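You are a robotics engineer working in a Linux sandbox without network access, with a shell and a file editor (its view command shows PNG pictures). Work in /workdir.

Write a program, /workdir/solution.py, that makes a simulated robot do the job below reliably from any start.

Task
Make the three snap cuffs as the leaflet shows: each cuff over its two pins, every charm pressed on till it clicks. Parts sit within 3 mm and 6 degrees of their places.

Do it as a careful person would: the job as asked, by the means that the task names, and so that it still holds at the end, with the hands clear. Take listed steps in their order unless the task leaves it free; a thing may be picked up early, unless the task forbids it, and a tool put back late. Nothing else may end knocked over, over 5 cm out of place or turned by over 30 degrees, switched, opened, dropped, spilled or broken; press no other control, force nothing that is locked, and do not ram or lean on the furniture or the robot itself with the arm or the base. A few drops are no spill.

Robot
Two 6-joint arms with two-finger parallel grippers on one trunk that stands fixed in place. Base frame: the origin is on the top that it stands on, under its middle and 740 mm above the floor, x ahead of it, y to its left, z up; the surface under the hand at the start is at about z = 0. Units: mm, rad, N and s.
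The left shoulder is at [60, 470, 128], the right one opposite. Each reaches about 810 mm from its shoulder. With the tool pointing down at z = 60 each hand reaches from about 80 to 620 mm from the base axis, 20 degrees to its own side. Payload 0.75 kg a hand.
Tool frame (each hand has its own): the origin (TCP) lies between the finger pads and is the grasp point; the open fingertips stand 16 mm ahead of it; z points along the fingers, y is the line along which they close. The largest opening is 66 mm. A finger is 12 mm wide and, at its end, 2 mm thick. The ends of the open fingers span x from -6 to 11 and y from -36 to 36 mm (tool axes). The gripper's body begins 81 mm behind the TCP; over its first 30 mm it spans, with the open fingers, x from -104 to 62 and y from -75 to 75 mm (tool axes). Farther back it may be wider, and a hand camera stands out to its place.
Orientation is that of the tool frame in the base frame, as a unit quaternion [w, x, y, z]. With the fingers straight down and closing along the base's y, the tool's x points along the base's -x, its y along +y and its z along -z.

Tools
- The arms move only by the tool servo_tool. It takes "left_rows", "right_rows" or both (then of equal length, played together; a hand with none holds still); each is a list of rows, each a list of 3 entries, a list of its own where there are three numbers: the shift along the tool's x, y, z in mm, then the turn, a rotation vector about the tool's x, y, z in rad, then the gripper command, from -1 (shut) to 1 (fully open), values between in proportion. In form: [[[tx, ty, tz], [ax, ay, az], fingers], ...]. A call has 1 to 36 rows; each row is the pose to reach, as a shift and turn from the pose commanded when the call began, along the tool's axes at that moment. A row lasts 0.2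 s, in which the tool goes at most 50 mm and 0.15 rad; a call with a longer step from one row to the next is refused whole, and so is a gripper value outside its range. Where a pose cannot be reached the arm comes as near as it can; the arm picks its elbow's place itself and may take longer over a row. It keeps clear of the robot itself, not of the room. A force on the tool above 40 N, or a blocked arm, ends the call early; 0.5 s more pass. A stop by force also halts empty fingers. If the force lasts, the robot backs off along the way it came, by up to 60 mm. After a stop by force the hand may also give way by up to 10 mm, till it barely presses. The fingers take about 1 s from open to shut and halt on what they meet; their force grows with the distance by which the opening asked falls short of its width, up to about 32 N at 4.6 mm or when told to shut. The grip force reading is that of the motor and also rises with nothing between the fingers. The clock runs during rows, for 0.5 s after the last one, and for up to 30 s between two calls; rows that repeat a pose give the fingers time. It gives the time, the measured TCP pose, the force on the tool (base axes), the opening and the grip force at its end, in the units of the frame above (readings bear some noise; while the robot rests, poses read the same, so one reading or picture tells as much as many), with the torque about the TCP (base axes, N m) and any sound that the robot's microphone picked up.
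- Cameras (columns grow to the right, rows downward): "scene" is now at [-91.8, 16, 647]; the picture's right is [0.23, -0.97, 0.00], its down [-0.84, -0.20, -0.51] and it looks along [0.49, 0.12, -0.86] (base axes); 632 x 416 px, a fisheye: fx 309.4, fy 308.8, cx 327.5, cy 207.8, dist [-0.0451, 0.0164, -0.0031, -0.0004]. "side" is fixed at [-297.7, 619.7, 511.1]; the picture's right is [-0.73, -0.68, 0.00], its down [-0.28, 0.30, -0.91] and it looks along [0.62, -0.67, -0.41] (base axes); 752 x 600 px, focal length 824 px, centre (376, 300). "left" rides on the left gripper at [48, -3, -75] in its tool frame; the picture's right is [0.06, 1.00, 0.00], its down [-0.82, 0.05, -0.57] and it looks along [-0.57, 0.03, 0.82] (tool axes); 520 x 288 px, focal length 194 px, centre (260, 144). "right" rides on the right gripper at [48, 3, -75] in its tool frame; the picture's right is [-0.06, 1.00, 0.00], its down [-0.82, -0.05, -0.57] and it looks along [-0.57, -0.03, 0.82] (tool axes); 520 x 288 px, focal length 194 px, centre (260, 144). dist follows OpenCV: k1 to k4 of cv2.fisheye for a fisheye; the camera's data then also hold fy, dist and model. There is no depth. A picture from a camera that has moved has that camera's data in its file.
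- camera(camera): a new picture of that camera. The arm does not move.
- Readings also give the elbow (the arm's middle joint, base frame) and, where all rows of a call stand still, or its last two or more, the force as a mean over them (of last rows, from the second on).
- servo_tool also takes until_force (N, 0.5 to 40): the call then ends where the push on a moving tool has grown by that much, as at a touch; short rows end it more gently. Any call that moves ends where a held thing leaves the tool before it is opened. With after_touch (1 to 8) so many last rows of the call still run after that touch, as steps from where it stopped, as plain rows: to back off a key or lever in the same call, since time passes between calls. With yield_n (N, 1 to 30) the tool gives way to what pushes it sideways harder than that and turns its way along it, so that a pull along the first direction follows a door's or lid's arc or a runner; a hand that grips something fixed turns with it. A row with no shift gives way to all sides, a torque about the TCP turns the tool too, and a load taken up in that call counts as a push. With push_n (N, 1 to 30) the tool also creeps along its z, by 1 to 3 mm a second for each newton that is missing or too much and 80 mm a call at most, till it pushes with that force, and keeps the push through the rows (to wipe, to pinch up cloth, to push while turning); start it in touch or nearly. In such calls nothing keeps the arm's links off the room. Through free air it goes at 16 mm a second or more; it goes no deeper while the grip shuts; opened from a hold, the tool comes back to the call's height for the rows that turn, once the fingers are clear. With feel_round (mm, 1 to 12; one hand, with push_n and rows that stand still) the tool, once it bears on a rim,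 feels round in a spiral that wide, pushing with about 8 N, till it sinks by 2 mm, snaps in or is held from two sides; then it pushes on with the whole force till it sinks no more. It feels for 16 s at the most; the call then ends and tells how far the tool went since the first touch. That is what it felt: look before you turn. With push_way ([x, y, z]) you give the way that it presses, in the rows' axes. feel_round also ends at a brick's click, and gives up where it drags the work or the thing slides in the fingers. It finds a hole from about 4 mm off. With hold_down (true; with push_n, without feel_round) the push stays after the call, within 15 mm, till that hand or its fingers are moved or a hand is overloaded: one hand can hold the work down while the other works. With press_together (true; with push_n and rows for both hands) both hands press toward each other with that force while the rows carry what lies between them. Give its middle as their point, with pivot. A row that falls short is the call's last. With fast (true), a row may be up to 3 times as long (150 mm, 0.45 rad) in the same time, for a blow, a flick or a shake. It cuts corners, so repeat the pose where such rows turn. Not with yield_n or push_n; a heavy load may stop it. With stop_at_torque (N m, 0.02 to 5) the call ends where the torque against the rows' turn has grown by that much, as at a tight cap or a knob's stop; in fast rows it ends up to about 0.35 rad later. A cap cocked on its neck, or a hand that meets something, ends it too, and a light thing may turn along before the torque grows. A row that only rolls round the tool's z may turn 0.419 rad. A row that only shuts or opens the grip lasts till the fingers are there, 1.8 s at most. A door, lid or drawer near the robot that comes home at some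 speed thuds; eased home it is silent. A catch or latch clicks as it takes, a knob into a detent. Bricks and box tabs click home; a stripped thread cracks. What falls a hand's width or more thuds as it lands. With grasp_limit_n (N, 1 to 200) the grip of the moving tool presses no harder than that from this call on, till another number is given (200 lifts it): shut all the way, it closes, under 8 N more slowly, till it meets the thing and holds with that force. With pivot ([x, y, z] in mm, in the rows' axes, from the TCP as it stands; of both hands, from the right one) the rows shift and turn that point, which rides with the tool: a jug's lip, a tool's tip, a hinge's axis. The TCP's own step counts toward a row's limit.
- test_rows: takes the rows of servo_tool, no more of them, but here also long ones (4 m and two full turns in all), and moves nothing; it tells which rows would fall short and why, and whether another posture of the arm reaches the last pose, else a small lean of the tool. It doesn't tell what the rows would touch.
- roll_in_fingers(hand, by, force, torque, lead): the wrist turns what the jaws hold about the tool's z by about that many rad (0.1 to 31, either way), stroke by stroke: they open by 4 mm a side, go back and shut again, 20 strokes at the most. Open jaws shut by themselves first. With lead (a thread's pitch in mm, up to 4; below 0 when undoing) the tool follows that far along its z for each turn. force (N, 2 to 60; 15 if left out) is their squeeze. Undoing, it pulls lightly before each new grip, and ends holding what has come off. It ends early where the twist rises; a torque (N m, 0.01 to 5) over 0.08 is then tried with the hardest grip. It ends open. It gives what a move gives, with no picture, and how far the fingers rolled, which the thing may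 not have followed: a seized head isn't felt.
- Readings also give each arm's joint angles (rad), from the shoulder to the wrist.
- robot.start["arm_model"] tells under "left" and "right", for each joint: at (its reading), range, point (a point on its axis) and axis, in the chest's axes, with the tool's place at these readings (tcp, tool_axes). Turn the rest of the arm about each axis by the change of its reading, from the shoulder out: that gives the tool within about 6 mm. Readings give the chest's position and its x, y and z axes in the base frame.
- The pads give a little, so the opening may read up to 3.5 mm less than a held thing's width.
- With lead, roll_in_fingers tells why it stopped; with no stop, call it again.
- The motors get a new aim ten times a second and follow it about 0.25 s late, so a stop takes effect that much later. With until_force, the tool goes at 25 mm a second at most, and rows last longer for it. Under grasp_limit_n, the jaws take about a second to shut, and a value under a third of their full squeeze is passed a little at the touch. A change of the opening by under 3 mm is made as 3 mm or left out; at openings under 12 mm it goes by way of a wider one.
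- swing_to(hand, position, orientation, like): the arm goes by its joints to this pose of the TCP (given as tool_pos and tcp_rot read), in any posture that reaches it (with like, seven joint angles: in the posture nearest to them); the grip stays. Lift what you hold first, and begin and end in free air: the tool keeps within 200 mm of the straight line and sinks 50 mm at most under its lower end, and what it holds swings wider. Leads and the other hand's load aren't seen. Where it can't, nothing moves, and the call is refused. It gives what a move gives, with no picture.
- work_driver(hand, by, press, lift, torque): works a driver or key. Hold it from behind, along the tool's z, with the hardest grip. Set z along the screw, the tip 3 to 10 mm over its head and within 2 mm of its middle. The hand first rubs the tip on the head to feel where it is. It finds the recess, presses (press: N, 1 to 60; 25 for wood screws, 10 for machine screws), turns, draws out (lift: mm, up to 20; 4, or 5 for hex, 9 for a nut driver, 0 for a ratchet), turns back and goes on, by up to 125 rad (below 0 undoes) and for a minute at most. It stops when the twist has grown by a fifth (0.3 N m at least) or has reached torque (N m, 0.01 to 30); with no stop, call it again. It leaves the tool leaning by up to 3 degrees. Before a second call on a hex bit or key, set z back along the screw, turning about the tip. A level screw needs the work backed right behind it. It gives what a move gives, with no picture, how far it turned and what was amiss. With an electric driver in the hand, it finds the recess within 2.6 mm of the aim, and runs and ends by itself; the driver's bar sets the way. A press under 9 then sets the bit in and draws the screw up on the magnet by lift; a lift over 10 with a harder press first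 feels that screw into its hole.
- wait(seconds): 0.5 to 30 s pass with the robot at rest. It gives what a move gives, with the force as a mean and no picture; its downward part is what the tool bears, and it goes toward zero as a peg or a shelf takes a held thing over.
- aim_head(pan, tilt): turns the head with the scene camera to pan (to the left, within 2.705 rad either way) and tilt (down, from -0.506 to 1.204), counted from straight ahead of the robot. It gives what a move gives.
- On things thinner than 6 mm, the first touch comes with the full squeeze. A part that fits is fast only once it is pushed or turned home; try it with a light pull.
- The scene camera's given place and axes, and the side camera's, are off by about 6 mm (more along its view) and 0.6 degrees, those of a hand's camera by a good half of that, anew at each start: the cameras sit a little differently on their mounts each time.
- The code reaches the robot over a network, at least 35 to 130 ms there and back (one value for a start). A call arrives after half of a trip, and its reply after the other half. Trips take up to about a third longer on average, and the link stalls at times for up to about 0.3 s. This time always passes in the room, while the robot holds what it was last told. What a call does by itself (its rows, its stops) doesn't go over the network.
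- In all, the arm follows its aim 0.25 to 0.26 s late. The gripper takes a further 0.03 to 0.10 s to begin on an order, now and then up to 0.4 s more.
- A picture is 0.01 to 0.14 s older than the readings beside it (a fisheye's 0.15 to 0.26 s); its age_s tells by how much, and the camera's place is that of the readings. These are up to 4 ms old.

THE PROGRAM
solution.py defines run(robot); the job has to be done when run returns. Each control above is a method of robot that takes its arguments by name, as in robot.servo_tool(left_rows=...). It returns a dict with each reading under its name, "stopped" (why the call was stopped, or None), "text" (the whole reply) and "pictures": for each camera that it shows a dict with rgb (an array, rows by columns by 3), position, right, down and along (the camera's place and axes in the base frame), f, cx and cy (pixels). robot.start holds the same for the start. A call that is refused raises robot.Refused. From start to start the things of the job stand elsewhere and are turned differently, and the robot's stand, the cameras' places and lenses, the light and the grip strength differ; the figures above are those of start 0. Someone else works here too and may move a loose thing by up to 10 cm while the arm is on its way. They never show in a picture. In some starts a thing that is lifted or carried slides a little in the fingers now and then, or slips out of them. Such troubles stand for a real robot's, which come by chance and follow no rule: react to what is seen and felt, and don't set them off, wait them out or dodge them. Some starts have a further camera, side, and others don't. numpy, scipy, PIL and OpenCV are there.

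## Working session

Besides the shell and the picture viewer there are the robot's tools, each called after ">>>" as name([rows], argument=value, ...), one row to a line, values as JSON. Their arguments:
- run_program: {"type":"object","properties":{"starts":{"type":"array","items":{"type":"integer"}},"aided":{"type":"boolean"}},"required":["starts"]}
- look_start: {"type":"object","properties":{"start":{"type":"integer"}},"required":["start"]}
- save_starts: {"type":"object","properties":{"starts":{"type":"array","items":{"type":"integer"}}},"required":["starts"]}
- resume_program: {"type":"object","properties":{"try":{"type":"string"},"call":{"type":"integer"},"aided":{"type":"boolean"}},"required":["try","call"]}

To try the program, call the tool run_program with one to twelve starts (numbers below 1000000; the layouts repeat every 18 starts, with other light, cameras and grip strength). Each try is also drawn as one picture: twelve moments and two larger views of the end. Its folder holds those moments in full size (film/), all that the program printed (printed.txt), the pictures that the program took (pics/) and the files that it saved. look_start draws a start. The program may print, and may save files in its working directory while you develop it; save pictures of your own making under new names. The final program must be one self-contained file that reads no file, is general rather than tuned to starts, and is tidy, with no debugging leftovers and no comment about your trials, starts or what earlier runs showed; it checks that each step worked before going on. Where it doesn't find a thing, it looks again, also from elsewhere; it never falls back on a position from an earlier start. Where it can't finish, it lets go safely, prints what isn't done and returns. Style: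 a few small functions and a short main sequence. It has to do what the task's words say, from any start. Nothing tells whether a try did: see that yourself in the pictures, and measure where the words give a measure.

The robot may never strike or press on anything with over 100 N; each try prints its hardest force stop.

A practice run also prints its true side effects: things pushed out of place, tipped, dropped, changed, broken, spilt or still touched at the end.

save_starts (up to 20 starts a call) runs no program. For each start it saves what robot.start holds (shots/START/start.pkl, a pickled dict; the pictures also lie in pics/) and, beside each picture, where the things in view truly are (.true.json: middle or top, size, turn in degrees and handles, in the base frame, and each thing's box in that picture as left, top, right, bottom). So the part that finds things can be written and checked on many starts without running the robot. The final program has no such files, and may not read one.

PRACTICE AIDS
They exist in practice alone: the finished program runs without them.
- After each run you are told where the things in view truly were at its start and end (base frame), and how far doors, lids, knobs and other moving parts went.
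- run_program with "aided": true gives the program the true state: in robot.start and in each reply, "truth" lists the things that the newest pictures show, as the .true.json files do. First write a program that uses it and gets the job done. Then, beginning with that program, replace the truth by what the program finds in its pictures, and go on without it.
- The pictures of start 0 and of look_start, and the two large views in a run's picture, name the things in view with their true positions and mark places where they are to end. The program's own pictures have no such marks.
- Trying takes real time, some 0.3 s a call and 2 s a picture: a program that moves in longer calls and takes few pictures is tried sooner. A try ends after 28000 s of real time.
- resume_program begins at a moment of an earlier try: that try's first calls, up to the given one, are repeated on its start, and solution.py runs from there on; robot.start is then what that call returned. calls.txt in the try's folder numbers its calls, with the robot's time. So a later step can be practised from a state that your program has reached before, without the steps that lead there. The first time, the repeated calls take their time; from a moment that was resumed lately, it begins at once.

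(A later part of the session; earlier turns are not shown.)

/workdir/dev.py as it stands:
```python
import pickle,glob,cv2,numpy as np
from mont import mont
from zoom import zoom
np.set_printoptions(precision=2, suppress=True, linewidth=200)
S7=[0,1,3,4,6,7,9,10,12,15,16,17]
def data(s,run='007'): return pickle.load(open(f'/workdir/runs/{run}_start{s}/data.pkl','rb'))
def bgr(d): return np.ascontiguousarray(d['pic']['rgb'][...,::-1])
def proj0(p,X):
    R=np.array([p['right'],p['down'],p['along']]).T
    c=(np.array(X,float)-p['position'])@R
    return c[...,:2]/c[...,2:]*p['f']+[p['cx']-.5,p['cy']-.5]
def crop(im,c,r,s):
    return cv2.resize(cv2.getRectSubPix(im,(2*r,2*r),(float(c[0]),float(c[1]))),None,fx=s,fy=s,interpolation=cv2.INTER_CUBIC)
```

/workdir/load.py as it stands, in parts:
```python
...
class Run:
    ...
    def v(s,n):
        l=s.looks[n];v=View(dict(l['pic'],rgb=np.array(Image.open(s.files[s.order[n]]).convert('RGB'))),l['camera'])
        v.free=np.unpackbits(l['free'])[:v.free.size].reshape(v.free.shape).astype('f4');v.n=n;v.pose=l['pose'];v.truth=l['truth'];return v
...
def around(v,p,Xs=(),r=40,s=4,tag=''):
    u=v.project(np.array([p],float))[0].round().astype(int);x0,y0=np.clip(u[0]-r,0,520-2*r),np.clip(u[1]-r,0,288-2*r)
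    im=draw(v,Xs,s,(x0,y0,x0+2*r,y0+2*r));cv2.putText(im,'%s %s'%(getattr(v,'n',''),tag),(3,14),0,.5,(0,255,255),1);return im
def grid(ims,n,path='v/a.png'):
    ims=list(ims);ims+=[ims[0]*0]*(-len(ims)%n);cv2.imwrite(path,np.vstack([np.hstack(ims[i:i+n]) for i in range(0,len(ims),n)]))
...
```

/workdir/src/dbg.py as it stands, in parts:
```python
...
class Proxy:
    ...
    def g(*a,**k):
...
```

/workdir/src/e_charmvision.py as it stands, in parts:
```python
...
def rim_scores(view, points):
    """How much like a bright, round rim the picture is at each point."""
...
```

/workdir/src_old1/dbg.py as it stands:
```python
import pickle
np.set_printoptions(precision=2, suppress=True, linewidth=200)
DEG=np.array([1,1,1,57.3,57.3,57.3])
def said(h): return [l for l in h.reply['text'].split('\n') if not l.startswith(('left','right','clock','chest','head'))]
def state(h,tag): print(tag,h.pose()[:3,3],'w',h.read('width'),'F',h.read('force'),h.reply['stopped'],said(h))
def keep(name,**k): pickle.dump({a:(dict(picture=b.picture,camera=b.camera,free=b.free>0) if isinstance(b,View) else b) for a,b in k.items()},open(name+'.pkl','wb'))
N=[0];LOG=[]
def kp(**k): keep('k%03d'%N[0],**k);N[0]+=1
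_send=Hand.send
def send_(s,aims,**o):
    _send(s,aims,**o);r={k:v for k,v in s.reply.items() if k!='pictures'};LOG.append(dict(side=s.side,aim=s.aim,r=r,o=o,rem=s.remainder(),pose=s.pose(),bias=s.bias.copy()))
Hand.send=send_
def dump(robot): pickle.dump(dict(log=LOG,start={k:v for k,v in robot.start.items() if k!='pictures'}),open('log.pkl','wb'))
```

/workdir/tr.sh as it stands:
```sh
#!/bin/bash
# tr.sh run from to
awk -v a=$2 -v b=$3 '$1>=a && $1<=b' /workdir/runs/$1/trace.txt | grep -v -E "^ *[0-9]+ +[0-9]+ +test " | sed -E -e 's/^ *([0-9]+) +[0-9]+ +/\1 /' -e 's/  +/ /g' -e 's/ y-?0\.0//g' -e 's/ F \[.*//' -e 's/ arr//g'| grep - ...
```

```bash
cd /workdir; cat src/dbg.py load.py ed.py
```

```text
import pickle,traceback,time
np.set_printoptions(precision=1, suppress=True, linewidth=250)
DEG=np.array([1,1,1,57.3,57.3,57.3])
class D: calls=0;clock=0;depth=0;lines=[];looks=[];sends=[];truth={};table=None;tests=0;pic=0;short=[]
def log(*a):
    D.lines.append('%4d %5.0f '%(D.calls,D.clock)+'  '*D.depth+' '.join(fmt(x) for x in a))
def fmt(x):
    if isinstance(x,np.ndarray):
        if x.shape==(4,4): return 'T(%.1f %.1f %.1f y%.1f t%.0f)'%(*x[:3,3],np.degrees(heading(x)),np.degrees(np.arccos(min(1,abs(x[2,2])))))
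        return str(x) if x.size<9 else 'arr'
    if isinstance(x,float): return '%.2f'%x
    if isinstance(x,Charm): return 'Charm(%s %s n%d)'%(x.colour,fmt(x.frame),len(x.views))
    if isinstance(x,Hand): return x.side[0].upper()
    if isinstance(x,View): return 'v%d'%x.n
    if isinstance(x,Table) or callable(x): return ''
    if isinstance(x,(list,tuple)): return '['+' '.join(fmt(y) for y in x[:6])+']'
    return str(x)
class Proxy:
    def __init__(s,r): s.r=r;s.start=r.start;s.Refused=r.Refused
    def __getattr__(s,n):
        def f(**k):
            D.calls+=1;r=getattr(s.r,n)(**k);D.clock=r.get('clock',D.clock)
            if n=='test_rows':
                D.tests+=1
                if 'every row is in' not in r['text']: log('test',r['text'][:110].replace('\n',' '))
                return r
            for l in r.get('text','').split('\n'):
                if l.startswith('heard') or 'out of reach' in l: log('>>',l[:120])
            if r.get('stopped'): log('>> STOP',r['stopped'][:150])
            if r.get('truth'): D.truth=r['truth']
            if n=='camera': D.pic=D.calls
            return r
        return f
def traced(f,name,pre=True,post=None):
    def g(*a,**k):
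        if pre: log(name,*a)
        D.depth+=1
        try: r=f(*a,**k)
        except Exception as e: D.depth-=1;log(name,'!!',repr(e));raise
        D.depth-=1
        if post: log(name,'->',*post(r,*a))
        elif r is not None: log(name,*(() if pre else a),'->',r)
        return r
    return g
_init=View.__init__
def init_(s,*a): _init(s,*a);s.n=D.pic
View.__init__=init_
_look=Hand.look
def look_(s):
    v=_look(s);D.looks.append(dict(n=v.n,side=s.side,camera=v.camera,pose=s.pose(),free=np.packbits(v.free>0),truth=D.truth,pic={k:x for k,x in v.picture.items() if k!='rgb'},width=float(s.read('width'))));return v
Hand.look=look_
_send=Hand.send
def send_(s,aims):
    r=_send(s,aims);D.sends.append(dict(n=D.calls,side=s.side,aim=s.aim,r={k:v for k,v in s.reply.items() if k not in('pictures','text','truth')},pose=s.pose(),width=s.width));return r
Hand.send=send_
def near(p):
    t=[x for x in D.truth if 'snap charm' in x['name']]
    if not t: return ''
    x=min(t,key=lambda x:norm(np.array(x['centre'][:2])-p[:2]));return 'TRUE %s %s t%s'%(x['name'].split()[0],x['centre'],x['tilt'])
def wrap():
    G=globals()
    for n in 'calibrate reach_cuff pick_cuff lower_cuff lay_cuff pick stage turn_over fetch insert set_charm clear_jig let_go close_on set_down push_home'.split():
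        if n in G: G[n]=traced(G[n],n)
    G['inspect']=traced(inspect,'inspect',post=lambda r,t,p,*a:(r,near(p)))
    G['find_rings']=traced(find_rings,'rings',False,lambda r,v,c,g,*a:(v,c,r[0],gap(g,r[0])*DEG,float(r[1])))
    G['fit_rim']=traced(fit_rim,'rim',False,lambda r,v,p,*a:(v,r[0],r[0][:3,3]-p[0],float(r[1])))
    G['spot']=traced(spot,'spot',False,lambda r,v,p,*a:(v,[x-p for x in r],[float(rim_scores(v,x[None,None])[0,0]) for x in r]))
    Hand.press=traced(Hand.press,'press',False,lambda r,h,*a:(r,' '.join('%.1f:%.0f'%(s['pose'][2,3],s['r'][h.side+'_force'][2]) for s in D.sends[D.mark-1:]),'dxy',gap(D.sends[D.mark-1]['pose'],D.sends[-2]['pose'])*DEG))
    _p=Hand.press
    def p_(s,*a): D.mark=len(D.sends);return _p(s,*a)
    Hand.press=p_
    G['learn']=traced(learn,'learn',False,lambda r,h,j,s,i:(gap(j,s)*DEG,))
    Table.approach=traced(Table.approach,'approach',False,lambda r,*a:(r[0],'yaw %.0f (%.0f) lean %.0f'%(r[1],r[1]-r[0].bearing(a[1]),r[2])))
    Table.survey=traced(Table.survey,'survey',False,lambda r,t:(t.scene,t.jig,' '.join('(%d,%d,%.1f)'%(*c.point[:2],c.doubt) for c in t.charms)))
    Hand.settle=traced(Hand.settle,'settle',False,lambda r,*a:(r*DEG,))
    Hand.grip=traced(Hand.grip,'grip',False,lambda r,h,w:(w,r))
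    Hand.park=traced(Hand.park,'park',False)
    _move=Hand.move
    def move_(s,*g,**k):
        r=_move(s,*g,**k)
        if k.get('touching') or norm(r[:3])>4: log('move',g[-1],'miss',r*DEG,'F',s.read('force'))
        return r
    Hand.move=move_
    _ti=Table.__init__
    def ti(s,r): _ti(s,r);D.table=s
    Table.__init__=ti
_run=run
def run(robot):
    wrap();t0=time.process_time()
    try: (globals().get('trial') or _run)(Proxy(robot))
    except Exception: log(traceback.format_exc());print(traceback.format_exc()[-600:])
    finally:
        open('trace.txt','w').write('\n'.join(D.lines)+'\n');t=D.table
        pickle.dump(dict(looks=D.looks,sends=D.sends,jig=t.jig,leaflet=t.leaflet,start={k:v for k,v in robot.start.items() if k!='pictures'},hands={h.side:(h.errors,h.mount) for h in t.hands}),open('log.pkl','wb'))
        print('calls',D.calls,'tests',D.tests,'clock',D.clock,'cpu %.0f'%(time.process_time()-t0),'snaps',sum('heard' in l and 'snap' in l for l in D.lines))
import glob,pickle,time
for f in sorted(glob.glob('/workdir/src/[a-i]_*.py')): exec(compile(open(f).read(),f,'exec'))
from dev import S7,data,bgr,mont,zoom,crop
np.set_printoptions(precision=2, suppress=True, linewidth=200)
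def got(path):
    k=pickle.load(open(path,'rb'))
    for a,b in k.items():
        if isinstance(b,dict) and 'camera' in b: k[a]=View(b['picture'],b['camera']);k[a].free=b['free'].astype('f4')
    return k
def draw(v,Xs,s=2,box=(0,0,520,250)):
    im=cv2.resize(v.picture['rgb'][box[1]:box[3],box[0]:box[2],::-1],None,fx=s,fy=s,interpolation=cv2.INTER_CUBIC)
    for X,col in zip(Xs,[(0,0,255),(255,0,0),(0,200,0),(0,255,255)]*9):
        uv=v.project(X[:,0] if X.ndim==3 else X)
        for u in uv[sample(v.free,uv)>.5]: cv2.circle(im,tuple(((u-box[:2]+.5)*s).astype(int)),1,col,-1)
    return im
def charms7():
    out=pickle.load(open('/workdir/charms7.pkl','rb'))
    for k in out:
        b=k['v'];k['v']=View(b['picture'],b['camera']);k['v'].free=b['free'].astype('f4')
    return out
from PIL import Image
class Run:
    def __init__(s,name):
        s.dir='/workdir/runs/'+name;s.d=pickle.load(open(s.dir+'/log.pkl','rb'));s.looks={l['n']:l for l in s.d['looks']};s.jig=s.d['jig']
        s.files=sorted(f for f in glob.glob(s.dir+'/pics/*.png') if ('left' in f or 'right' in f) and '/000_' not in f)
        s.files.sort(key=lambda f:int(f.split('/')[-1].split('_')[0]));s.order={l['n']:i for i,l in enumerate(s.d['looks'])}
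    def v(s,n):
        l=s.looks[n];v=View(dict(l['pic'],rgb=np.array(Image.open(s.files[s.order[n]]).convert('RGB'))),l['camera'])
        v.free=np.unpackbits(l['free'])[:v.free.size].reshape(v.free.shape).astype('f4');v.n=n;v.pose=l['pose'];v.truth=l['truth'];return v
def TT(x,y,z,yaw=0): return pose([x,y,z],rot(np.radians(yaw)*UP))
def around(v,p,Xs=(),r=40,s=4,tag=''):
    u=v.project(np.array([p],float))[0].round().astype(int);x0,y0=np.clip(u[0]-r,0,520-2*r),np.clip(u[1]-r,0,288-2*r)
    im=draw(v,Xs,s,(x0,y0,x0+2*r,y0+2*r));cv2.putText(im,'%s %s'%(getattr(v,'n',''),tag),(3,14),0,.5,(0,255,255),1);return im
def grid(ims,n,path='v/a.png'):
    ims=list(ims);ims+=[ims[0]*0]*(-len(ims)%n);cv2.imwrite(path,np.vstack([np.hstack(ims[i:i+n]) for i in range(0,len(ims),n)]))
import re
def parseT(t):
    m=re.search(r'T\((\S+) (\S+) (\S+) y(\S+) t',t);return TT(*map(float,m.groups()))
def trace(R): return open(R.dir+'/trace.txt').read().split('\n')
def inserts(R):
    out=[];held=None
    for l in trace(R):
        w=l.split()
        if len(w)>3 and w[2]=='insert' and w[3] in 'LR': held=parseT(l)[:3,3];col=w[-2];idx=int(w[-1])
        if len(w)>3 and w[2]=='rings' and held is not None: out.append((R.v(int(w[4][1:])),held,parseT(l),col,idx));held=None
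    return out
def sub(f,*pairs):
    s=open(f).read()
    for a,b in zip(pairs[::2],pairs[1::2]):
        assert a in s,(f,a)
        s=s.replace(a,b)
    open(f,'w').write(s)
def cut(f,a,b,new):
    s=open(f).read();i=s.index(a);j=s.index(b,i+1) if b else len(s)
    open(f,'w').write(s[:i]+new+s[j:])
```

```bash
cd /workdir; ./tr.sh 023_start7 440 620 'park|settle|grip|move' 170 | head -70
```

```text
470 approach -> R yaw 133 (45) lean -24
471 spot -> v471 [[-3. -2. 0.]] [0.98]
476 spot -> v476 [[1. 0. 0.]] [1.00]
478 rim -> [v471 v476] T(66.2 -126.8 9.5 t2) [-0.8 1.2 -2.5] 1.00
478 inspect -> Charm(red T(66.2 -126.8 9.5 t0) n2) TRUE red [67.0, -132.0, 7.0] t0
478 inspect [ 326. -130. 12.]
480 approach -> R yaw 52 (0) lean 0
481 spot -> v481 [[-1. 3. 0.]] [1.00]
484 spot -> v484 [[-1. 1. 0.]] [0.73]
487 spot -> v487 [[ 1. -1. 0.]] [0.92]
487 rim -> [v481 v484 v487] T(325.5 -126.6 9.7 y-0.7 t23) [ 0.5 0.4 -2.3] 0.99
487 inspect -> Charm(red T(325.5 -126.6 9.5 y-0.7 t23) n3) TRUE red [325.0, -138.0, 7.0] t23
487 inspect [460. 22. 12.]
489 approach -> R yaw 51 (0) lean -24
490 spot -> v490 [[-6. 0. 0.]] [1.00]
493 spot -> v493 [[1. 1. 0.]] [1.00]
496 spot -> v496 [[ 1. -1. 0.]] [1.00]
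496 rim -> [v490 v493 v496] T(455.3 23.4 10.0 t1) [ 1.3 1.4 -2. ] 1.00
496 inspect -> Charm(purple T(455.3 23.4 9.5 t0) n3) TRUE purple [460.0, 10.0, 7.0] t0
496 inspect [416. 88. 12.]
500 approach -> L yaw -47 (0) lean 0
501 spot -> v501 [[-5. 1. 0.]] [1.00]
504 spot -> v504 [[-1. -1. 0.]] [1.00]
507 spot -> v507 [[ 1. -1. 0.]] [0.62]
507 rim -> [v501 v504 v507] T(411.1 89.0 10.0 t1) [ 0.1 -0. -2. ] 0.84
507 inspect -> Charm(purple T(411.1 89.0 9.5 t0) n3) TRUE purple [416.0, 76.0, 7.0] t0
507 inspect [ 330. -360. 12.]
511 approach -> R yaw 22 (0) lean 0
512 spot -> v512 [[-4. 0. 0.]] [1.00]
515 spot -> v515 [[1. 1. 0.]] [1.00]
518 spot -> v518 [[ 0. -1. 0.]] [1.00]
518 rim -> [v512 v515 v518] T(326.6 -359.5 9.9 t1) [ 0.6 0.5 -2.1] 1.00
518 inspect -> Charm(teal T(326.6 -359.5 9.5 t0) n3) TRUE teal [323.0, -370.0, 7.0] t0
518 inspect [298. 126. 12.]
522 approach -> L yaw -55 (0) lean 0
523 spot -> v523 [] []
523 inspect -> None TRUE purple [416.0, 76.0, 7.0] t0
523 inspect [ 302. -126. 12.]
527 approach -> R yaw 55 (0) lean 0
528 spot -> v528 [[22. -1. 0.]] [1.00]
531 spot -> v531 [[0. 0. 0.]] [0.70]
534 spot -> v534 [[ 2. -1. 0.]] [0.82]
534 rim -> [v528 v531 v534] T(325.3 -126.6 10.0 y-0.7 t21) [ 1.3 0.4 -2. ] 0.98
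534 inspect -> Charm(red T(325.3 -126.6 9.5 y-0.7 t21) n3) TRUE red [325.0, -138.0, 7.0] t23
534 fetch !! Trouble('no yellow charm was found')
534 set_charm !! Trouble('no yellow charm was found')
534 let_go 
539 survey -> v539 T(302.0 0.0 0.0 y1.5 t0) (68,-126,0.0) (182,-70,0.0) (266,-18,0.3) (266,16,0.3) (268,-36,0.0) (268,0,0.0) (268,34,0.0) (278,16,0.3) (278,50,0.4) (280,-
539 set_charm brown 1
539 fetch yellow
539 inspect [ 468. -230. 12.]
541 approach -> R yaw 30 (0) lean 0
542 spot -> v542 [[-4. 0. 0.]] [1.00]
545 spot -> v545 [[0. 0. 0.]] [1.00]
548 spot -> v548 [[ 0. -1. 0.]] [1.00]
548 rim -> [v542 v545 v548] T(464.2 -230.2 10.1 t2) [ 0.2 -0.2 -1.9] 1.00
548 inspect -> Charm(yellow T(464.2 -230.2 9.5 t0) n3) TRUE yellow [463.0, -244.0, 7.0] t0
548 fetch -> Charm(yellow T(464.2 -230.2 9.5 t0) n3)
548 pick Charm(yellow T(464.2 -230.2 9.5 t0) n3)
550 approach -> R yaw 31 (0) lean -12
551 close_on R T(464.2 -230.2 9.5 t0)
552 spot -> v552 [[0. 0. 0.]] [1.00]
552 rim -> [v552] T(464.3 -229.7 9.5 t1) [0.1 0.5 0. ] 1.00
555 close_on -> T(0.2 -0.0 -4.4 y-149.0 t12)
556 pick -> [R T(0.2 -0.0 -4.4 y-149.0 t12)]
556 insert R T(0.2 -0.0 -4.4 y-149.0 t12) brown 1
558 approach -> R yaw 59 (0) lean -12
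559 rings -> v559 brown T(347.0 2.4 20.1 y91.4 t0) [-0.9 1.2 0.1 0. -0. -0.1] 0.92
569 >> heard: snap
570 press -> True 30.7:-0 30.7:4 30.6:7 30.6:7 30.5:7 30.4:9 29.5:16 29.7:-3 dxy [-0.5 -1. -1.2 -0.2 0.1 0.2]
```

```bash
cd /workdir; ./tr.sh 023_start7 1380 1620 'park' 170 | head -90
```

```text
1381 approach -> R yaw 64 (0) lean 0
1382 spot -> v1382 [] []
1382 inspect -> None TRUE purple [259.0, -44.0, 31.0] t0
1382 inspect [278. 18. 12.]
1384 approach -> R yaw 66 (0) lean 0
1385 spot -> v1385 [] []
1385 inspect -> None TRUE white [305.0, 7.0, 31.0] t0
1385 inspect [266. 16. 12.]
1387 approach -> R yaw 67 (0) lean 0
1388 spot -> v1388 [] []
1388 inspect -> None TRUE white [305.0, 7.0, 31.0] t0
1388 inspect [ 388. -236. 12.]
1390 approach -> R yaw 36 (0) lean 0
1391 spot -> v1391 [] []
1391 inspect -> None TRUE green [429.0, -196.0, 7.0] t180
1391 inspect [320. 52. 12.]
1393 move T(300.0 -470.0 260.0 y180.0 t0) miss [ 2.4 1. 4.7 -0.7 -0.8 -0.1]
1395 approach -> L yaw -58 (0) lean 0
1396 spot -> v1396 [[-21. -7. 0.]] [0.58]
1396 inspect -> None TRUE red [305.0, 41.0, 31.0] t0
1396 inspect [322. -54. 12.]
1398 move T(300.0 470.0 260.0 y180.0 t0) miss [ 1.7 0.7 3.6 1.2 -0.5 -0.2]
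1400 move T(324.1 -50.6 57.0 y-122.2 t0) miss [-5.3 1.6 1.7 0.7 0.6 0.2]
1400 approach -> R yaw 58 (0) lean 0
1401 spot -> v1401 [[-20. 12. 0.]] [0.64]
1401 inspect -> None TRUE red [305.0, -61.0, 31.0] t0
1401 inspect [324. -98. 12.]
1403 approach -> R yaw 55 (0) lean 0
1404 spot -> v1404 [] []
1404 inspect -> None TRUE red [305.0, -61.0, 31.0] t0
1404 inspect [ 432. -184. 12.]
1406 approach -> R yaw 38 (0) lean 0
1407 spot -> v1407 [[-3. 1. 0.]] [1.00]
1410 spot -> v1410 [[0. 1. 0.]] [1.00]
1413 spot -> v1413 [[ 0. -2. 0.]] [1.00]
1413 rim -> [v1407 v1410 v1413] T(429.4 -182.8 9.1 y-0.1 t4) [ 0.4 0.2 -2.9] 1.00
1413 inspect -> Charm(upside down T(429.4 -182.8 9.5 t0) n3) TRUE green [429.0, -196.0, 7.0] t180
1413 turn_over Charm(upside down T(429.4 -182.8 9.5 t0) n3)
1413 pick Charm(upside down T(429.4 -182.8 9.5 t0) n3)
1415 approach -> R yaw 38 (0) lean 0
1416 grip -> 32 30.40
1416 close_on R T(429.4 -182.8 9.5 t0)
1417 spot -> v1417 [[0. 0. 0.]] [1.00]
1417 rim -> [v1417] T(429.1 -182.6 9.5 t0) [-0.4 0.1 -0. ] 1.00
1418 settle -> [ 0.2 -0.5 -1. -0.1 -0.1 0.1]
1419 move T(429.1 -182.6 4.5 y-142.1 t0) miss [ 0.5 -0.1 0.9 0.1 -0. -0.2]
1419 settle -> [ 0.5 -0.1 0.9 0.1 -0. -0.2]
1420 grip -> 0 17.20
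1420 close_on -> T(-0.3 -0.0 -5.8 y-141.9 t0)
1421 pick -> [R T(-0.3 -0.0 -5.8 y-141.9 t0)]
1421 stage R T(-0.3 -0.0 -5.8 y-141.9 t0) [39 -46]
1423 approach -> R yaw 108 (45) lean 0
1423 set_down R T(-0.3 -0.0 -5.8 y-141.9 t0) [ 208. -182. 6.]
1425 move T(208.1 -182.3 2.2 y-72.2 t0) miss [-0.7 0.1 -1.6 -0.2 0.3 -0.1]
1426 move T(208.8 -182.4 3.7 y-72.1 t0) miss [-0.1 0. 0. 0. 0. 0. ]
1427 grip -> 30 30.20
1428 stage -> [Charm(None T(208.0 -182.0 9.5 t0) n0) 107.80]
1429 >> right hand out of reach, approached as far as the arm can: row 14 (row 14: the arm would meet the robot's body; short by
1429 close_on R T(208.0 -182.0 9.5 t0)
1430 spot -> v1430 [[1. 1. 0.]] [1.00]
1430 rim -> [v1430] T(209.6 -181.2 9.5 t0) [ 0.6 -0.2 -0. ] 0.97
1431 move T(207.6 -174.9 14.1 y-72.2 t39) miss [ 0.1 -0.6 4. 0.9 -0.1 0.4]
1433 settle -> [ 0.5 0.6 -0.6 0.1 -0. 0.3]
1434 move T(209.9 -182.1 4.8 y-72.2 t39) miss [ 0. -1.4 0.2 -0.3 0.2 -0.2]
1436 settle -> [ 0.1 -0.5 0. -0.2 0.1 0.2]
1437 grip -> 0 17.20
1437 close_on -> T(2.2 -0.0 -3.9 y-76.2 t39)
1438 set_down R T(2.2 -0.0 -3.9 y-76.2 t39) [ 209.8 -181.2 9.5] 28
1440 move T(209.5 -180.4 7.2 y-72.2 t46) miss [ 0.7 -0.7 -1.5 -0.2 -0.3 0.3]
1441 move T(208.8 -179.7 8.7 y-72.7 t46) miss [ 0.3 0. -0.1 0.1 0. -0.2]
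1442 grip -> 28 28.20
1444 spot -> v1444 [[ 2. -2. 0.]] [0.39]
1445 grip -> 32 32.20
1446 turn_over -> Charm(None T(207.9 -180.7 9.5 t0) n0)
1446 inspect [ 207.9 -180.7 9.5] 30
1448 approach -> R yaw 63 (0) lean 0
1449 spot -> v1449 [] []
1449 inspect -> None TRUE green [210.0, -192.0, 9.0] t90
1449 inspect [266. -18. 12.]
1451 move T(267.7 -14.4 57.0 y-114.5 t0) miss [ 0.8 3.5 3. 0.9 -0.2 -0.2]
1451 approach -> R yaw 65 (0) lean 0
1452 spot -> v1452 [] []
1452 inspect -> None TRUE purple [259.0, -44.0, 31.0] t0
1452 inspect [276. 52. 12.]
1454 move T(300.0 -470.0 260.0 y180.0 t0) miss [ 4. 0.6 5.9 -1.2 -0.8 -0.1]
1456 move T(277.8 48.4 57.0 y117.3 t0) miss [-2.8 -2.7 4.6 -1.1 0.4 0.2]
1456 approach -> L yaw -63 (0) lean 0
1457 spot -> v1457 [] []
1457 inspect -> None TRUE red [305.0, 41.0, 31.0] t0
1457 inspect [298. 124. 12.]
```

```bash
cd /workdir; grep -E "survey" runs/023_start7/trace.txt | cut -c1-700; grep -n "yellow" runs/023_start7/trace.txt | head -5 | cut -c1-200; ls runs/023_start7; ls runs/023_start7/pics | grep scene
```

```text
   7    12 survey -> v7 T(302.0 0.0 0.0 y1.5 t0) (68,-126,0.0) (102,30,0.0) (182,-70,0.0) (298,124,0.6) (302,-126,0.6) (326,-130,0.2) (330,-360,0.0) (362,192,0.3) (416,88,0.0) (440,-104,0.0) (460,22,0.0) (498,-294,0.0)
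 131   224 survey -> v131 T(302.0 0.0 0.0 y1.5 t0) (70,-126,0.0) (102,30,0.0) (182,-70,0.0) (266,-18,0.3) (266,16,0.3) (268,-36,0.0) (268,0,0.0) (268,34,0.0) (278,16,0.3) (298,126,0.6) (302,-126,0.6) (312,0,0.1) (312,34,0.0) (314,-34,0.1) (314,18,0.0) (314,54,0.0) (316,-18,0.0) (318,-54,0.0) (326,-130,0.2) (330,-360,0.0) (360,-34,0.0) (360,2,0.0) (360,36,0.0) (416,88,0.0) (440,-104,0.0) (460,22,0.0) (498,-294,0.0)
 539   456 survey -> v539 T(302.0 0.0 0.0 y1.5 t0) (68,-126,0.0) (182,-70,0.0) (266,-18,0.3) (266,16,0.3) (268,-36,0.0) (268,0,0.0) (268,34,0.0) (278,16,0.3) (278,50,0.4) (280,-18,0.4) (298,124,0.6) (302,-126,0.6) (312,0,0.1) (312,34,0.0) (312,74,0.4) (314,-34,0.1) (314,18,0.0) (314,54,0.0) (316,-54,0.0) (316,-18,0.0) (324,-88,0.4) (328,-130,0.2) (330,-360,0.0) (360,2,0.0) (360,36,0.0) (368,-34,0.0) (416,88,0.0) (440,-104,0.0) (458,22,0.0) (468,-230,0.0)
 911   764 survey -> v911 T(302.0 0.0 0.0 y1.5 t0) (266,-18,0.3) (266,16,0.3) (268,-36,0.0) (268,0,0.0) (268,34,0.0) (278,16,0.3) (278,50,0.3) (280,-18,0.4) (298,124,0.6) (302,-126,0.6) (310,-2,0.0) (314,52,0.0) (320,-54,0.0) (320,-20,0.0) (320,16,0.0) (336,-126,0.0) (368,36,0.0) (370,-34,0.0) (370,0,0.0) (416,88,0.0) (460,22,0.0)
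1130  1053 survey -> v1130 T(302.0 0.0 0.0 y1.5 t0) (266,-18,0.4) (266,16,0.3) (268,-2,0.0) (268,34,0.0) (272,-36,0.0) (276,52,0.4) (278,18,0.3) (280,-60,0.4) (298,124,0.6) (304,-126,0.6) (310,-36,0.1) (320,-20,0.0) (320,16,0.0) (320,52,0.0) (322,-54,0.0) (368,36,0.0) (370,-34,0.0) (370,0,0.0) (460,22,0.0)
1225  1161 survey -> v1225 T(302.0 0.0 0.0 y1.5 t0) (266,-18,0.4) (266,16,0.3) (268,-2,0.0) (268,34,0.0) (272,-36,0.0) (276,52,0.4) (278,16,0.3) (280,-62,0.4) (298,124,0.6) (304,-126,0.6) (310,-36,0.1) (310,0,0.0) (310,34,0.2) (320,-20,0.0) (320,16,0.0) (320,52,0.0) (322,-54,0.0) (324,-98,0.5) (368,36,0.0) (370,-34,0.0) (370,0,0.0) (370,64,0.5) (458,22,0.0)
1328  1267 survey -> v1328 T(302.0 0.0 0.0 y1.5 t0) (236,-112,0.6) (252,18,0.6) (266,-18,0.4) (266,16,0.3) (268,-2,0.0) (268,34,0.0) (268,176,0.6) (272,-36,0.0) (276,52,0.4) (278,18,0.3) (298,124,0.6) (300,100,0.6) (302,-98,0.6) (304,-126,0.6) (310,-36,0.1) (310,0,0.0) (320,-20,0.0) (320,16,0.0) (320,52,0.0) (322,-54,0.0) (324,-98,0.5) (368,-88,0.6) (368,36,0.0) (368,84,0.6) (370,-34,0.0) (370,0,0.0) (370,64,0.5) (388,-236,0.6) (432,-184,0.6) (458,22,0.0)
248: 299   297   fetch  yellow
253: 304   306     inspect -> None TRUE yellow [463.0, -244.0, 7.0] t0
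481: 534   450   fetch !! Trouble('no yellow charm was found')
482: 534   450 set_charm !! Trouble('no yellow charm was found')
486: 539   456   fetch  yellow
calls.txt
film
film.png
log.pkl
pics
printed.txt
solution.py
trace.txt
000_scene.json
000_scene.png
008_scene.json
008_scene.png
1185_scene.json
1185_scene.png
1281_scene.json
1281_scene.png
1385_scene.json
1385_scene.png
159_scene.json
159_scene.png
579_scene.json
579_scene.png
960_scene.json
960_scene.png
```

```bash
cd /workdir; cat > t.py <<'E'
from load import *
R=Run('023_start7')
ims=[around(R.v(n),[209,-181,9.5],r=60,s=3) for n in (1430,1444,1449)]
grid(ims,3)
E
python t.py
```

```text
(no output)
```

View /workdir/v/a.png

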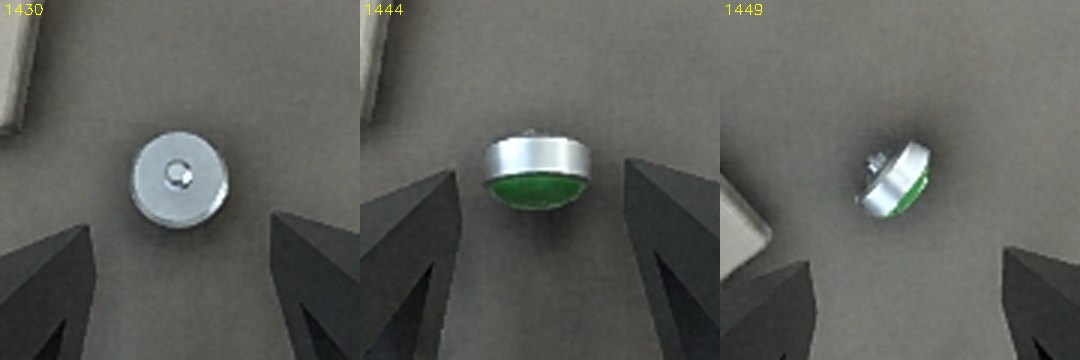

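```bash
cd /workdir; grep -E "survey|!!|turn_over|>> |set_charm|Charm\(" runs/023_start9/trace.txt | grep -v -E "fetch ->|pick Charm|test" | sed -E -e 's/^ *([0-9]+) +[0-9]+ +/\1 /' | cut -c1-150 | awk '$1>400' | head -120
```

```text
420 inspect -> Charm(red T(309.4 -69.5 35.2 y0.0 t0) n3) TRUE red [305.0, -60.0, 32.0] t0
420 push_home  Charm(None T(310.0 -71.0 34.5 y0.0 t0) n0)
444 >> heard: snap
447 set_charm  black 1
453 inspect -> Charm(white T(222.2 56.4 9.5 y0.0 t0) n2) TRUE white [216.0, 66.0, 7.0] t0
453 pick  Charm(white T(222.2 56.4 9.5 y0.0 t0) n2)
480 >> heard: snap
483 set_charm  black 2
495 inspect -> Charm(upside down T(292.0 -164.2 9.5 y0.0 t0) n3) TRUE red [288.0, -156.0, 7.0] t180
495 turn_over  Charm(upside down T(292.0 -164.2 9.5 y0.0 t0) n3)
495 pick  Charm(upside down T(292.0 -164.2 9.5 y0.0 t0) n3)
515 approach !! Unreachable('no hand reaches [ 200. -176.    0.]')
533 approach !! Unreachable('no hand reaches [ 184. -214.    0.]')
547 approach !! Unreachable('no hand reaches [ 154. -186.    0.]')
556 stage -> [Charm(None T(182.0 -254.0 9.5 y0.0 t0) n0) 105.56]
557 >> right hand out of reach, approached as far as the arm can: row 10 (row 10: the arm would meet the robot's body; short by
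559 >> right hand out of reach, approached as far as the arm can: row 1 (row 1: the arm would meet the robot's body; short by 9
560 >> right hand out of reach, approached as far as the arm can: row 1 (row 1: the arm would meet the robot's body; short by 1
561 >> right hand out of reach, approached as far as the arm can: row 1 (row 1: the arm would meet the robot's body; short by 4
562 >> right hand out of reach, approached as far as the arm can: row 1 (row 1: the arm would meet the robot's body; short by 1
564 >> right hand out of reach, approached as far as the arm can: row 7 (row 7: the arm would meet the robot's body; short by 3
564 turn_over -> Charm(None T(182.0 -254.0 9.5 y0.0 t0) n0)
871 >> right hand out of reach, approached as far as the arm can: row 1 (row 1: the arm would meet the robot's body; short by 2
877 approach !! Unreachable('no hand reaches [ 182. -254.   10.]')
886 inspect -> Charm(upside down T(405.5 -121.9 9.5 y0.0 t0) n3) TRUE white [401.0, -111.0, 7.0] t180
886 turn_over  Charm(upside down T(405.5 -121.9 9.5 y0.0 t0) n3)
886 pick  Charm(upside down T(405.5 -121.9 9.5 y0.0 t0) n3)
908 approach !! Unreachable('no hand reaches [ 200. -176.    0.]')
926 approach !! Unreachable('no hand reaches [ 184. -214.    0.]')
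940 approach !! Unreachable('no hand reaches [ 154. -186.    0.]')
949 stage -> [Charm(None T(182.0 -254.0 9.5 y0.0 t0) n0) 105.56]
950 >> right hand out of reach, approached as far as the arm can: row 10 (row 10: the arm would meet the robot's body; short by
952 >> right hand out of reach, approached as far as the arm can: row 1 (row 1: the arm would meet the robot's body; short by 1
953 >> right hand out of reach, approached as far as the arm can: row 1 (row 1: the arm would meet the robot's body; short by 1
954 >> right hand out of reach, approached as far as the arm can: row 2 (row 2: the arm would meet the robot's body; short by 5
957 >> right hand out of reach, approached as far as the arm can: row 2 (row 2: the arm would meet the robot's body; short by 6
957 turn_over -> Charm(None T(182.0 -254.0 9.5 y0.0 t0) n0)
996 inspect -> Charm(green T(163.2 -314.0 9.5 y0.0 t0) n3) TRUE green [160.0, -307.0, 7.0] t0
1008 inspect -> Charm(purple T(175.6 -365.6 9.5 y0.0 t0) n3) TRUE purple [173.0, -358.0, 7.0] t0
1017 inspect -> Charm(purple T(427.6 -271.6 9.5 y0.0 t0) n3) TRUE purple [424.0, -261.0, 7.0] t0
1047 fetch !! Trouble('no white charm was found')
1047 set_charm !! Trouble('no white charm was found')
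1052 survey -> v1052 T(310.0 -20.0 0.0 y0.0 t0) (166,-314,0.0) (180,-364,0.0) (192,-286,0.0) (234,172,0.4) (240,80,0.4) (274,-38,0.0) (274,-4,0.0) (27
1052 set_charm  black 2
1064 inspect -> Charm(white T(188.2 -289.4 9.5 y0.0 t0) n3) TRUE white [185.0, -282.0, 4.0] t0
1064 pick  Charm(white T(188.2 -289.4 9.5 y0.0 t0) n3)
1097 inspect -> Charm(white T(311.1 -3.0 35.5 y0.0 t0) n3) TRUE white [306.0, 7.0, 32.0] t0
1097 push_home  Charm(None T(310.0 -3.0 34.5 y0.0 t0) n0)
1120 >> heard: snap
1123 set_charm  black 3
1187 inspect -> Charm(purple T(427.4 -271.9 9.5 y0.0 t0) n3) TRUE purple [424.0, -261.0, 7.0] t0
1202 inspect -> Charm(purple T(175.6 -365.7 9.5 y0.0 t0) n3) TRUE purple [173.0, -358.0, 7.0] t0
1211 inspect -> Charm(green T(163.1 -314.3 9.5 y0.0 t0) n3) TRUE green [160.0, -307.0, 7.0] t0
1220 inspect -> Charm(teal T(355.8 14.6 33.5 y0.0 t0) n2) TRUE teal [351.0, 25.0, 31.0] t0
1231 fetch !! Trouble('no red charm was found')
1231 set_charm !! Trouble('no red charm was found')
1236 survey -> v1236 T(310.0 -20.0 0.0 y0.0 t0) (168,-312,0.0) (180,-364,0.0) (234,172,0.4) (240,82,0.4) (274,-38,0.0) (274,-4,0.0) (276,-56,0.0) (276
1236 set_charm  black 3
1300 inspect -> Charm(purple T(427.7 -271.7 9.5 y0.0 t0) n3) TRUE purple [424.0, -261.0, 7.0] t0
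1312 inspect -> Charm(green T(163.0 -314.1 9.5 y0.0 t0) n3) TRUE green [160.0, -307.0, 7.0] t0
1321 inspect -> Charm(purple T(175.6 -365.8 9.5 y0.0 t0) n3) TRUE purple [173.0, -358.0, 7.0] t0
1330 inspect -> Charm(teal T(355.9 14.7 33.5 y0.0 t0) n2) TRUE teal [351.0, 25.0, 31.0] t0
1341 fetch !! Trouble('no red charm was found')
1341 set_charm !! Trouble('no red charm was found')
1346 survey -> v1346 T(310.0 -20.0 0.0 y0.0 t0) (152,-414,0.5) (168,-312,0.0) (180,-364,0.0) (234,172,0.4) (240,-124,0.5) (240,80,0.4) (250,170,0.5) (
1346 set_charm  black 3
1413 inspect -> Charm(purple T(427.5 -271.7 9.5 y0.0 t0) n3) TRUE purple [424.0, -261.0, 7.0] t0
1444 inspect -> Charm(green T(163.0 -314.2 9.5 y0.0 t0) n3) TRUE green [160.0, -307.0, 7.0] t0
1460 inspect -> Charm(purple T(175.6 -365.7 9.5 y0.0 t0) n3) TRUE purple [173.0, -358.0, 7.0] t0
1483 inspect -> Charm(teal T(355.2 15.4 33.7 y0.0 t0) n2) TRUE teal [351.0, 25.0, 31.0] t0
1521 fetch !! Trouble('no red charm was found')
1521 set_charm !! Trouble('no red charm was found')
1526 survey -> v1526 T(310.0 -20.0 0.0 y0.0 t0) (116,-376,0.6) (152,-414,0.5) (168,-312,0.0) (180,-364,0.0) (218,174,0.6) (234,172,0.4) (240,-124,0.5)
1526 set_charm  black 3
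1596 inspect -> Charm(purple T(427.6 -271.6 9.5 y0.0 t0) n3) TRUE purple [424.0, -261.0, 7.0] t0
1624 inspect -> Charm(green T(163.2 -314.2 9.5 y0.0 t0) n3) TRUE green [160.0, -307.0, 7.0] t0
1640 inspect -> Charm(purple T(175.7 -365.9 9.5 y0.0 t0) n3) TRUE purple [173.0, -358.0, 7.0] t0
1669 inspect -> Charm(teal T(355.1 15.4 33.4 y0.0 t0) n2) TRUE teal [351.0, 25.0, 31.0] t0
1726 fetch !! Trouble('no red charm was found')
1726 set_charm !! Trouble('no red charm was found')
1726 set_charm  beige 0
1737 inspect -> Charm(purple T(427.5 -271.9 9.5 y0.0 t0) n3) TRUE purple [424.0, -261.0, 7.0] t0
1737 pick  Charm(purple T(427.5 -271.9 9.5 y0.0 t0) n3)
1765 >> heard: snap
1768 set_charm  beige 1
1777 inspect -> Charm(green T(163.1 -314.1 9.5 y0.0 t0) n3) TRUE green [160.0, -307.0, 7.0] t0
1777 pick  Charm(green T(163.1 -314.1 9.5 y0.0 t0) n3)
1811 fetch !! Trouble('no green charm was found')
1811 set_charm !! Trouble('no green charm was found')
1816 survey -> v1816 T(310.0 -20.0 0.0 y0.0 t0) (180,-364,0.0) (234,172,0.4) (240,80,0.4) (254,-120,0.4) (274,-2,0.0) (276,14,0.0) (280,-56,0.0) (280,
1816 set_charm  beige 1
1840 inspect -> Charm(teal T(355.8 14.6 33.6 y0.0 t0) n2) TRUE teal [351.0, 25.0, 31.0] t0
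1867 inspect -> Charm(purple T(175.8 -365.8 9.5 y0.0 t0) n3) TRUE purple [173.0, -358.0, 7.0] t0
1900 fetch !! Trouble('no green charm was found')
1900 set_charm !! Trouble('no green charm was found')
1905 survey -> v1905 T(310.0 -20.0 0.0 y0.0 t0) (152,-414,0.5) (180,-364,0.0) (234,172,0.4) (240,-128,0.5) (240,82,0.4) (248,170,0.5) (254,-120,0.4) (
1905 set_charm  beige 1
1929 inspect -> Charm(teal T(355.8 14.7 33.7 y0.0 t0) n2) TRUE teal [351.0, 25.0, 31.0] t0
1963 inspect -> Charm(purple T(175.7 -365.8 9.5 y0.0 t0) n3) TRUE purple [173.0, -358.0, 7.0] t0
2040 fetch !! Trouble('no green charm was found')
2040 set_charm !! Trouble('no green charm was found')
2045 survey -> v2045 T(310.0 -20.0 0.0 y0.0 t0) (116,-376,0.6) (152,-414,0.5) (180,-364,0.0) (220,172,0.5) (234,172,0.4) (240,-124,0.5) (240,84,0.4) (
2045 set_charm  beige 1
2069 inspect -> Charm(teal T(355.8 14.8 33.3 y0.0 t0) n2) TRUE teal [351.0, 25.0, 31.0] t0
2093 inspect -> Charm(purple T(175.8 -365.6 9.5 y0.0 t0) n3) TRUE purple [173.0, -358.0, 7.0] t0
2219 fetch !! Trouble('no green charm was found')
2219 set_charm !! Trouble('no green charm was found')
2219 set_charm  beige 2
2230 inspect -> Charm(purple T(175.7 -365.6 9.5 y0.0 t0) n3) TRUE purple [173.0, -358.0, 7.0] t0
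2230 pick  Charm(purple T(175.7 -365.6 9.5 y0.0 t0) n3)
2258 >> heard: snap
```

```bash
cd /workdir; ./tr.sh 023_start9 1777 1811 'park|settle|grip' 250 | head -50; ./tr.sh 023_start9 1816 1900 'park|settle|grip|approach|move' 150 | grep -A4 -E "inspect \[2[6-8]" | head -30
```

```text
1777 spot -> v1777 [[-1. -1. 0.]] [0.74]
1777 rim -> [v1771 v1774 v1777] T(163.1 -314.1 9.5 t3) [-0. 0.1 -0. ] 0.90
1777 inspect -> Charm(green T(163.1 -314.1 9.5 t0) n3) TRUE green [160.0, -307.0, 7.0] t0
1777 fetch -> Charm(green T(163.1 -314.1 9.5 t0) n3)
1777 pick Charm(green T(163.1 -314.1 9.5 t0) n3)
1779 approach -> R yaw 27 (-30) lean 0
1780 close_on R T(163.1 -314.1 9.5 t0)
1781 spot -> v1781 [[3. 0. 0.]] [0.71]
1781 rim -> [v1781] T(164.9 -314.4 9.4 t1) [-1.2 -0.3 -0.1] 0.67
1784 move T(164.9 -314.4 4.4 y-153.5 t0) miss [ 0.1 1.1 0.6 0.1 -0.2 0. ]
1786 close_on -> T(-0.0 -0.0 -5.0 y-153.6 t0)
1787 pick -> [R T(-0.0 -0.0 -5.0 y-153.6 t0)]
1787 insert R T(-0.0 -0.0 -5.0 y-153.6 t0) beige 1
1789 approach -> R yaw 66 (0) lean -0
1790 rings -> v1790 beige T(264.7 -19.3 20.0 y90.1 t0) [ 0.7 0.7 0. 0. -0. 0.1] 0.83
1796 move T(264.7 -19.3 27.6 y-114.4 t0) miss [-0.4 -1.6 -4.2 -0.4 0. -0. ]
1806 move T(264.5 -18.4 28.2 y-114.4 t0) miss [-0. -0.2 -0.3 -0.1 0.1 -0.1]
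1806 press -> False 31.8:-2 31.1:4 30.1:4 29.8:0 29.7:6 29.6:8 29.6:6 29.0:14 28.9:15 28.2:16 28.5:-2 dxy [-0.6 -0.7 -3.6 0. 0. -0. ]
1808 insert -> False
1808 inspect [264. -20. 34.5]
1810 approach -> R yaw 66 (0) lean 0
1811 spot -> v1811 [] []
1811 inspect -> None TRUE green [259.0, -11.0, 32.0] t0
1811 fetch green
1811 fetch !! Trouble('no green charm was found')
1811 set_charm !! Trouble('no green charm was found')
1811 let_go 
1816 inspect [280. -22. 12.]
1819 spot -> v1819 [] []
1819 inspect -> None TRUE green [259.0, -11.0, 32.0] t0
1819 inspect [276. 14. 12.]
1822 spot -> v1822 [] []
1822 inspect -> None TRUE green [259.0, -11.0, 32.0] t0
1822 inspect [330. -6. 12.]
1825 spot -> v1825 [[-21. 11. 0.]] [0.68]
--
1843 inspect [274. -2. 12.]
1846 spot -> v1846 [] []
1846 inspect -> None TRUE green [259.0, -11.0, 32.0] t0
1846 inspect [376. -20. 12.]
1849 spot -> v1849 [[-21. 7. 0.]] [0.67]
--
1852 inspect [280. -56. 12.]
1855 spot -> v1855 [] []
1855 inspect -> None TRUE purple [259.0, -45.0, 31.0] t0
1855 inspect [ 320. -110. 12.]
1858 spot -> v1858 [] []
```

```bash
cd /workdir; cat > t.py <<'E'
from load import *
R=Run('023_start9')
ims=[around(R.v(n),p,r=60,s=3) for n,p in ((1771,[163,-314,9.5]),(1781,[163,-314,9.5]),(1790,[264,-20,27]),(1811,[264,-20,34.5]))]
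for n,p in ((1771,[163,-314,9.5]),(1781,[163,-314,9.5]),(1811,[264,-20,34.5])):
    v=R.v(n);steps=np.arange(-8,8.1,1.0);g=np.stack(np.meshgrid(steps,steps,[0]),-1)[:,:,0]+p
    s=rim_scores(v,g);print(n,s.max(),g.reshape(-1,3)[s.argmax()])
grid(ims,4)
E
python t.py
```

```text
1771 0.7531315584977467 [ 163.  -314.     9.5]
1781 0.7328724165757496 [ 166.  -314.     9.5]
1811 0.34554781516393024 [267.  -20.   34.5]
```

View /workdir/v/a.png

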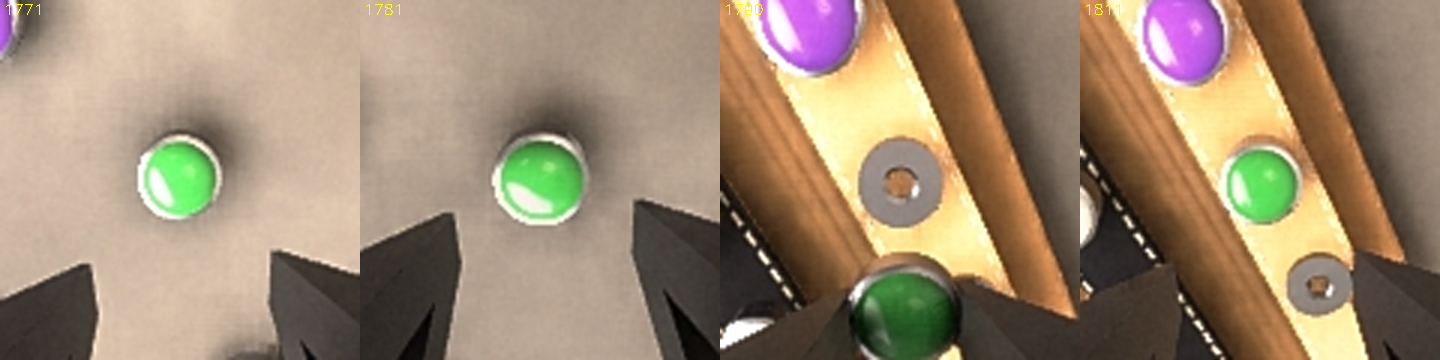

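```bash
cd /workdir; nproc; python - <<'E'
from load import *
R=Run('023_start9')
l=R.d['looks'][40]
for t in l['truth']: print(t)
print(R.jig)
E
```

```text
2
{'name': 'brown leather cuff', 'centre': [351.0, -11.0, 24.0], 'size': [204.0, 24.0, 7.0], 'yaw': -90.0, 'tilt': 0, 'foot_top_z': [20.0, 27.0]}
{'name': 'black leather cuff', 'centre': [305.0, -11.0, 24.0], 'size': [204.0, 24.0, 7.0], 'yaw': -90.0, 'tilt': 0, 'foot_top_z': [20.0, 27.0]}
{'name': 'beige leather cuff', 'centre': [260.0, -10.0, 24.0], 'size': [204.0, 24.0, 7.0], 'yaw': -90.0, 'tilt': 0, 'foot_top_z': [20.0, 27.0]}
{'name': 'teal snap charm', 'centre': [351.0, -45.0, 31.0], 'size': [19.0, 19.0, 13.0], 'yaw': -50.0, 'tilt': 0, 'foot_top_z': [24.0, 37.0]}
{'name': 'yellow snap charm', 'centre': [158.0, -124.0, 7.0], 'size': [19.0, 19.0, 13.0], 'yaw': 122.0, 'tilt': 0, 'foot_top_z': [0.0, 13.0]}
{'name': 'teal snap charm', 'centre': [498.0, -161.0, 7.0], 'size': [19.0, 19.0, 13.0], 'yaw': 83.0, 'tilt': 0, 'foot_top_z': [0.0, 13.0]}
{'name': 'red snap charm', 'centre': [288.0, -156.0, 7.0], 'size': [19.0, 19.0, 13.0], 'yaw': 77.0, 'tilt': 180, 'foot_top_z': [0.0, 13.0]}
{'name': 'white snap charm', 'centre': [216.0, 66.0, 7.0], 'size': [19.0, 19.0, 13.0], 'yaw': -157.0, 'tilt': 0, 'foot_top_z': [0.0, 13.0]}
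{'name': 'white snap charm', 'centre': [401.0, -111.0, 7.0], 'size': [19.0, 19.0, 13.0], 'yaw': -19.0, 'tilt': 180, 'foot_top_z': [0.0, 13.0]}
{'name': 'red snap charm', 'centre': [205.0, 128.0, 7.0], 'size': [19.0, 19.0, 13.0], 'yaw': -112.0, 'tilt': 0, 'foot_top_z': [0.0, 13.0]}
{'name': 'purple snap charm', 'centre': [424.0, -261.0, 7.0], 'size': [19.0, 19.0, 13.0], 'yaw': 38.0, 'tilt': 0, 'foot_top_z': [0.0, 13.0]}
{'name': 'green snap charm', 'centre': [160.0, -307.0, 7.0], 'size': [19.0, 19.0, 13.0], 'yaw': 132.0, 'tilt': 0, 'foot_top_z': [0.0, 13.0]}
{'name': 'purple snap charm', 'centre': [173.0, -358.0, 7.0], 'size': [19.0, 19.0, 13.0], 'yaw': 168.0, 'tilt': 0, 'foot_top_z': [0.0, 13.0]}
{'name': 'charm board', 'centre': [310.0, -245.0, 7.0], 'size': [124.0, 160.0, 14.0], 'yaw': -90.0, 'tilt': 0, 'foot_top_z': [0.0, 14.0]}
{'name': 'teal round bead', 'centre': [291.0, 464.0, 15.0], 'size': [17.0, 17.0, 14.0], 'yaw': 90.0, 'tilt': 0, 'foot_top_z': [8.0, 22.0]}
{'name': 'red letter bead', 'centre': [291.0, 502.0, 15.0], 'size': [14.0, 14.0, 14.0], 'yaw': -90.0, 'tilt': 0, 'foot_top_z': [8.0, 22.0]}
[[  1.   0.   0. 310.]
 [  0.   1.   0. -20.]
 [  0.   0.   1.   0.]
 [  0.   0.   0.   1.]]
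```

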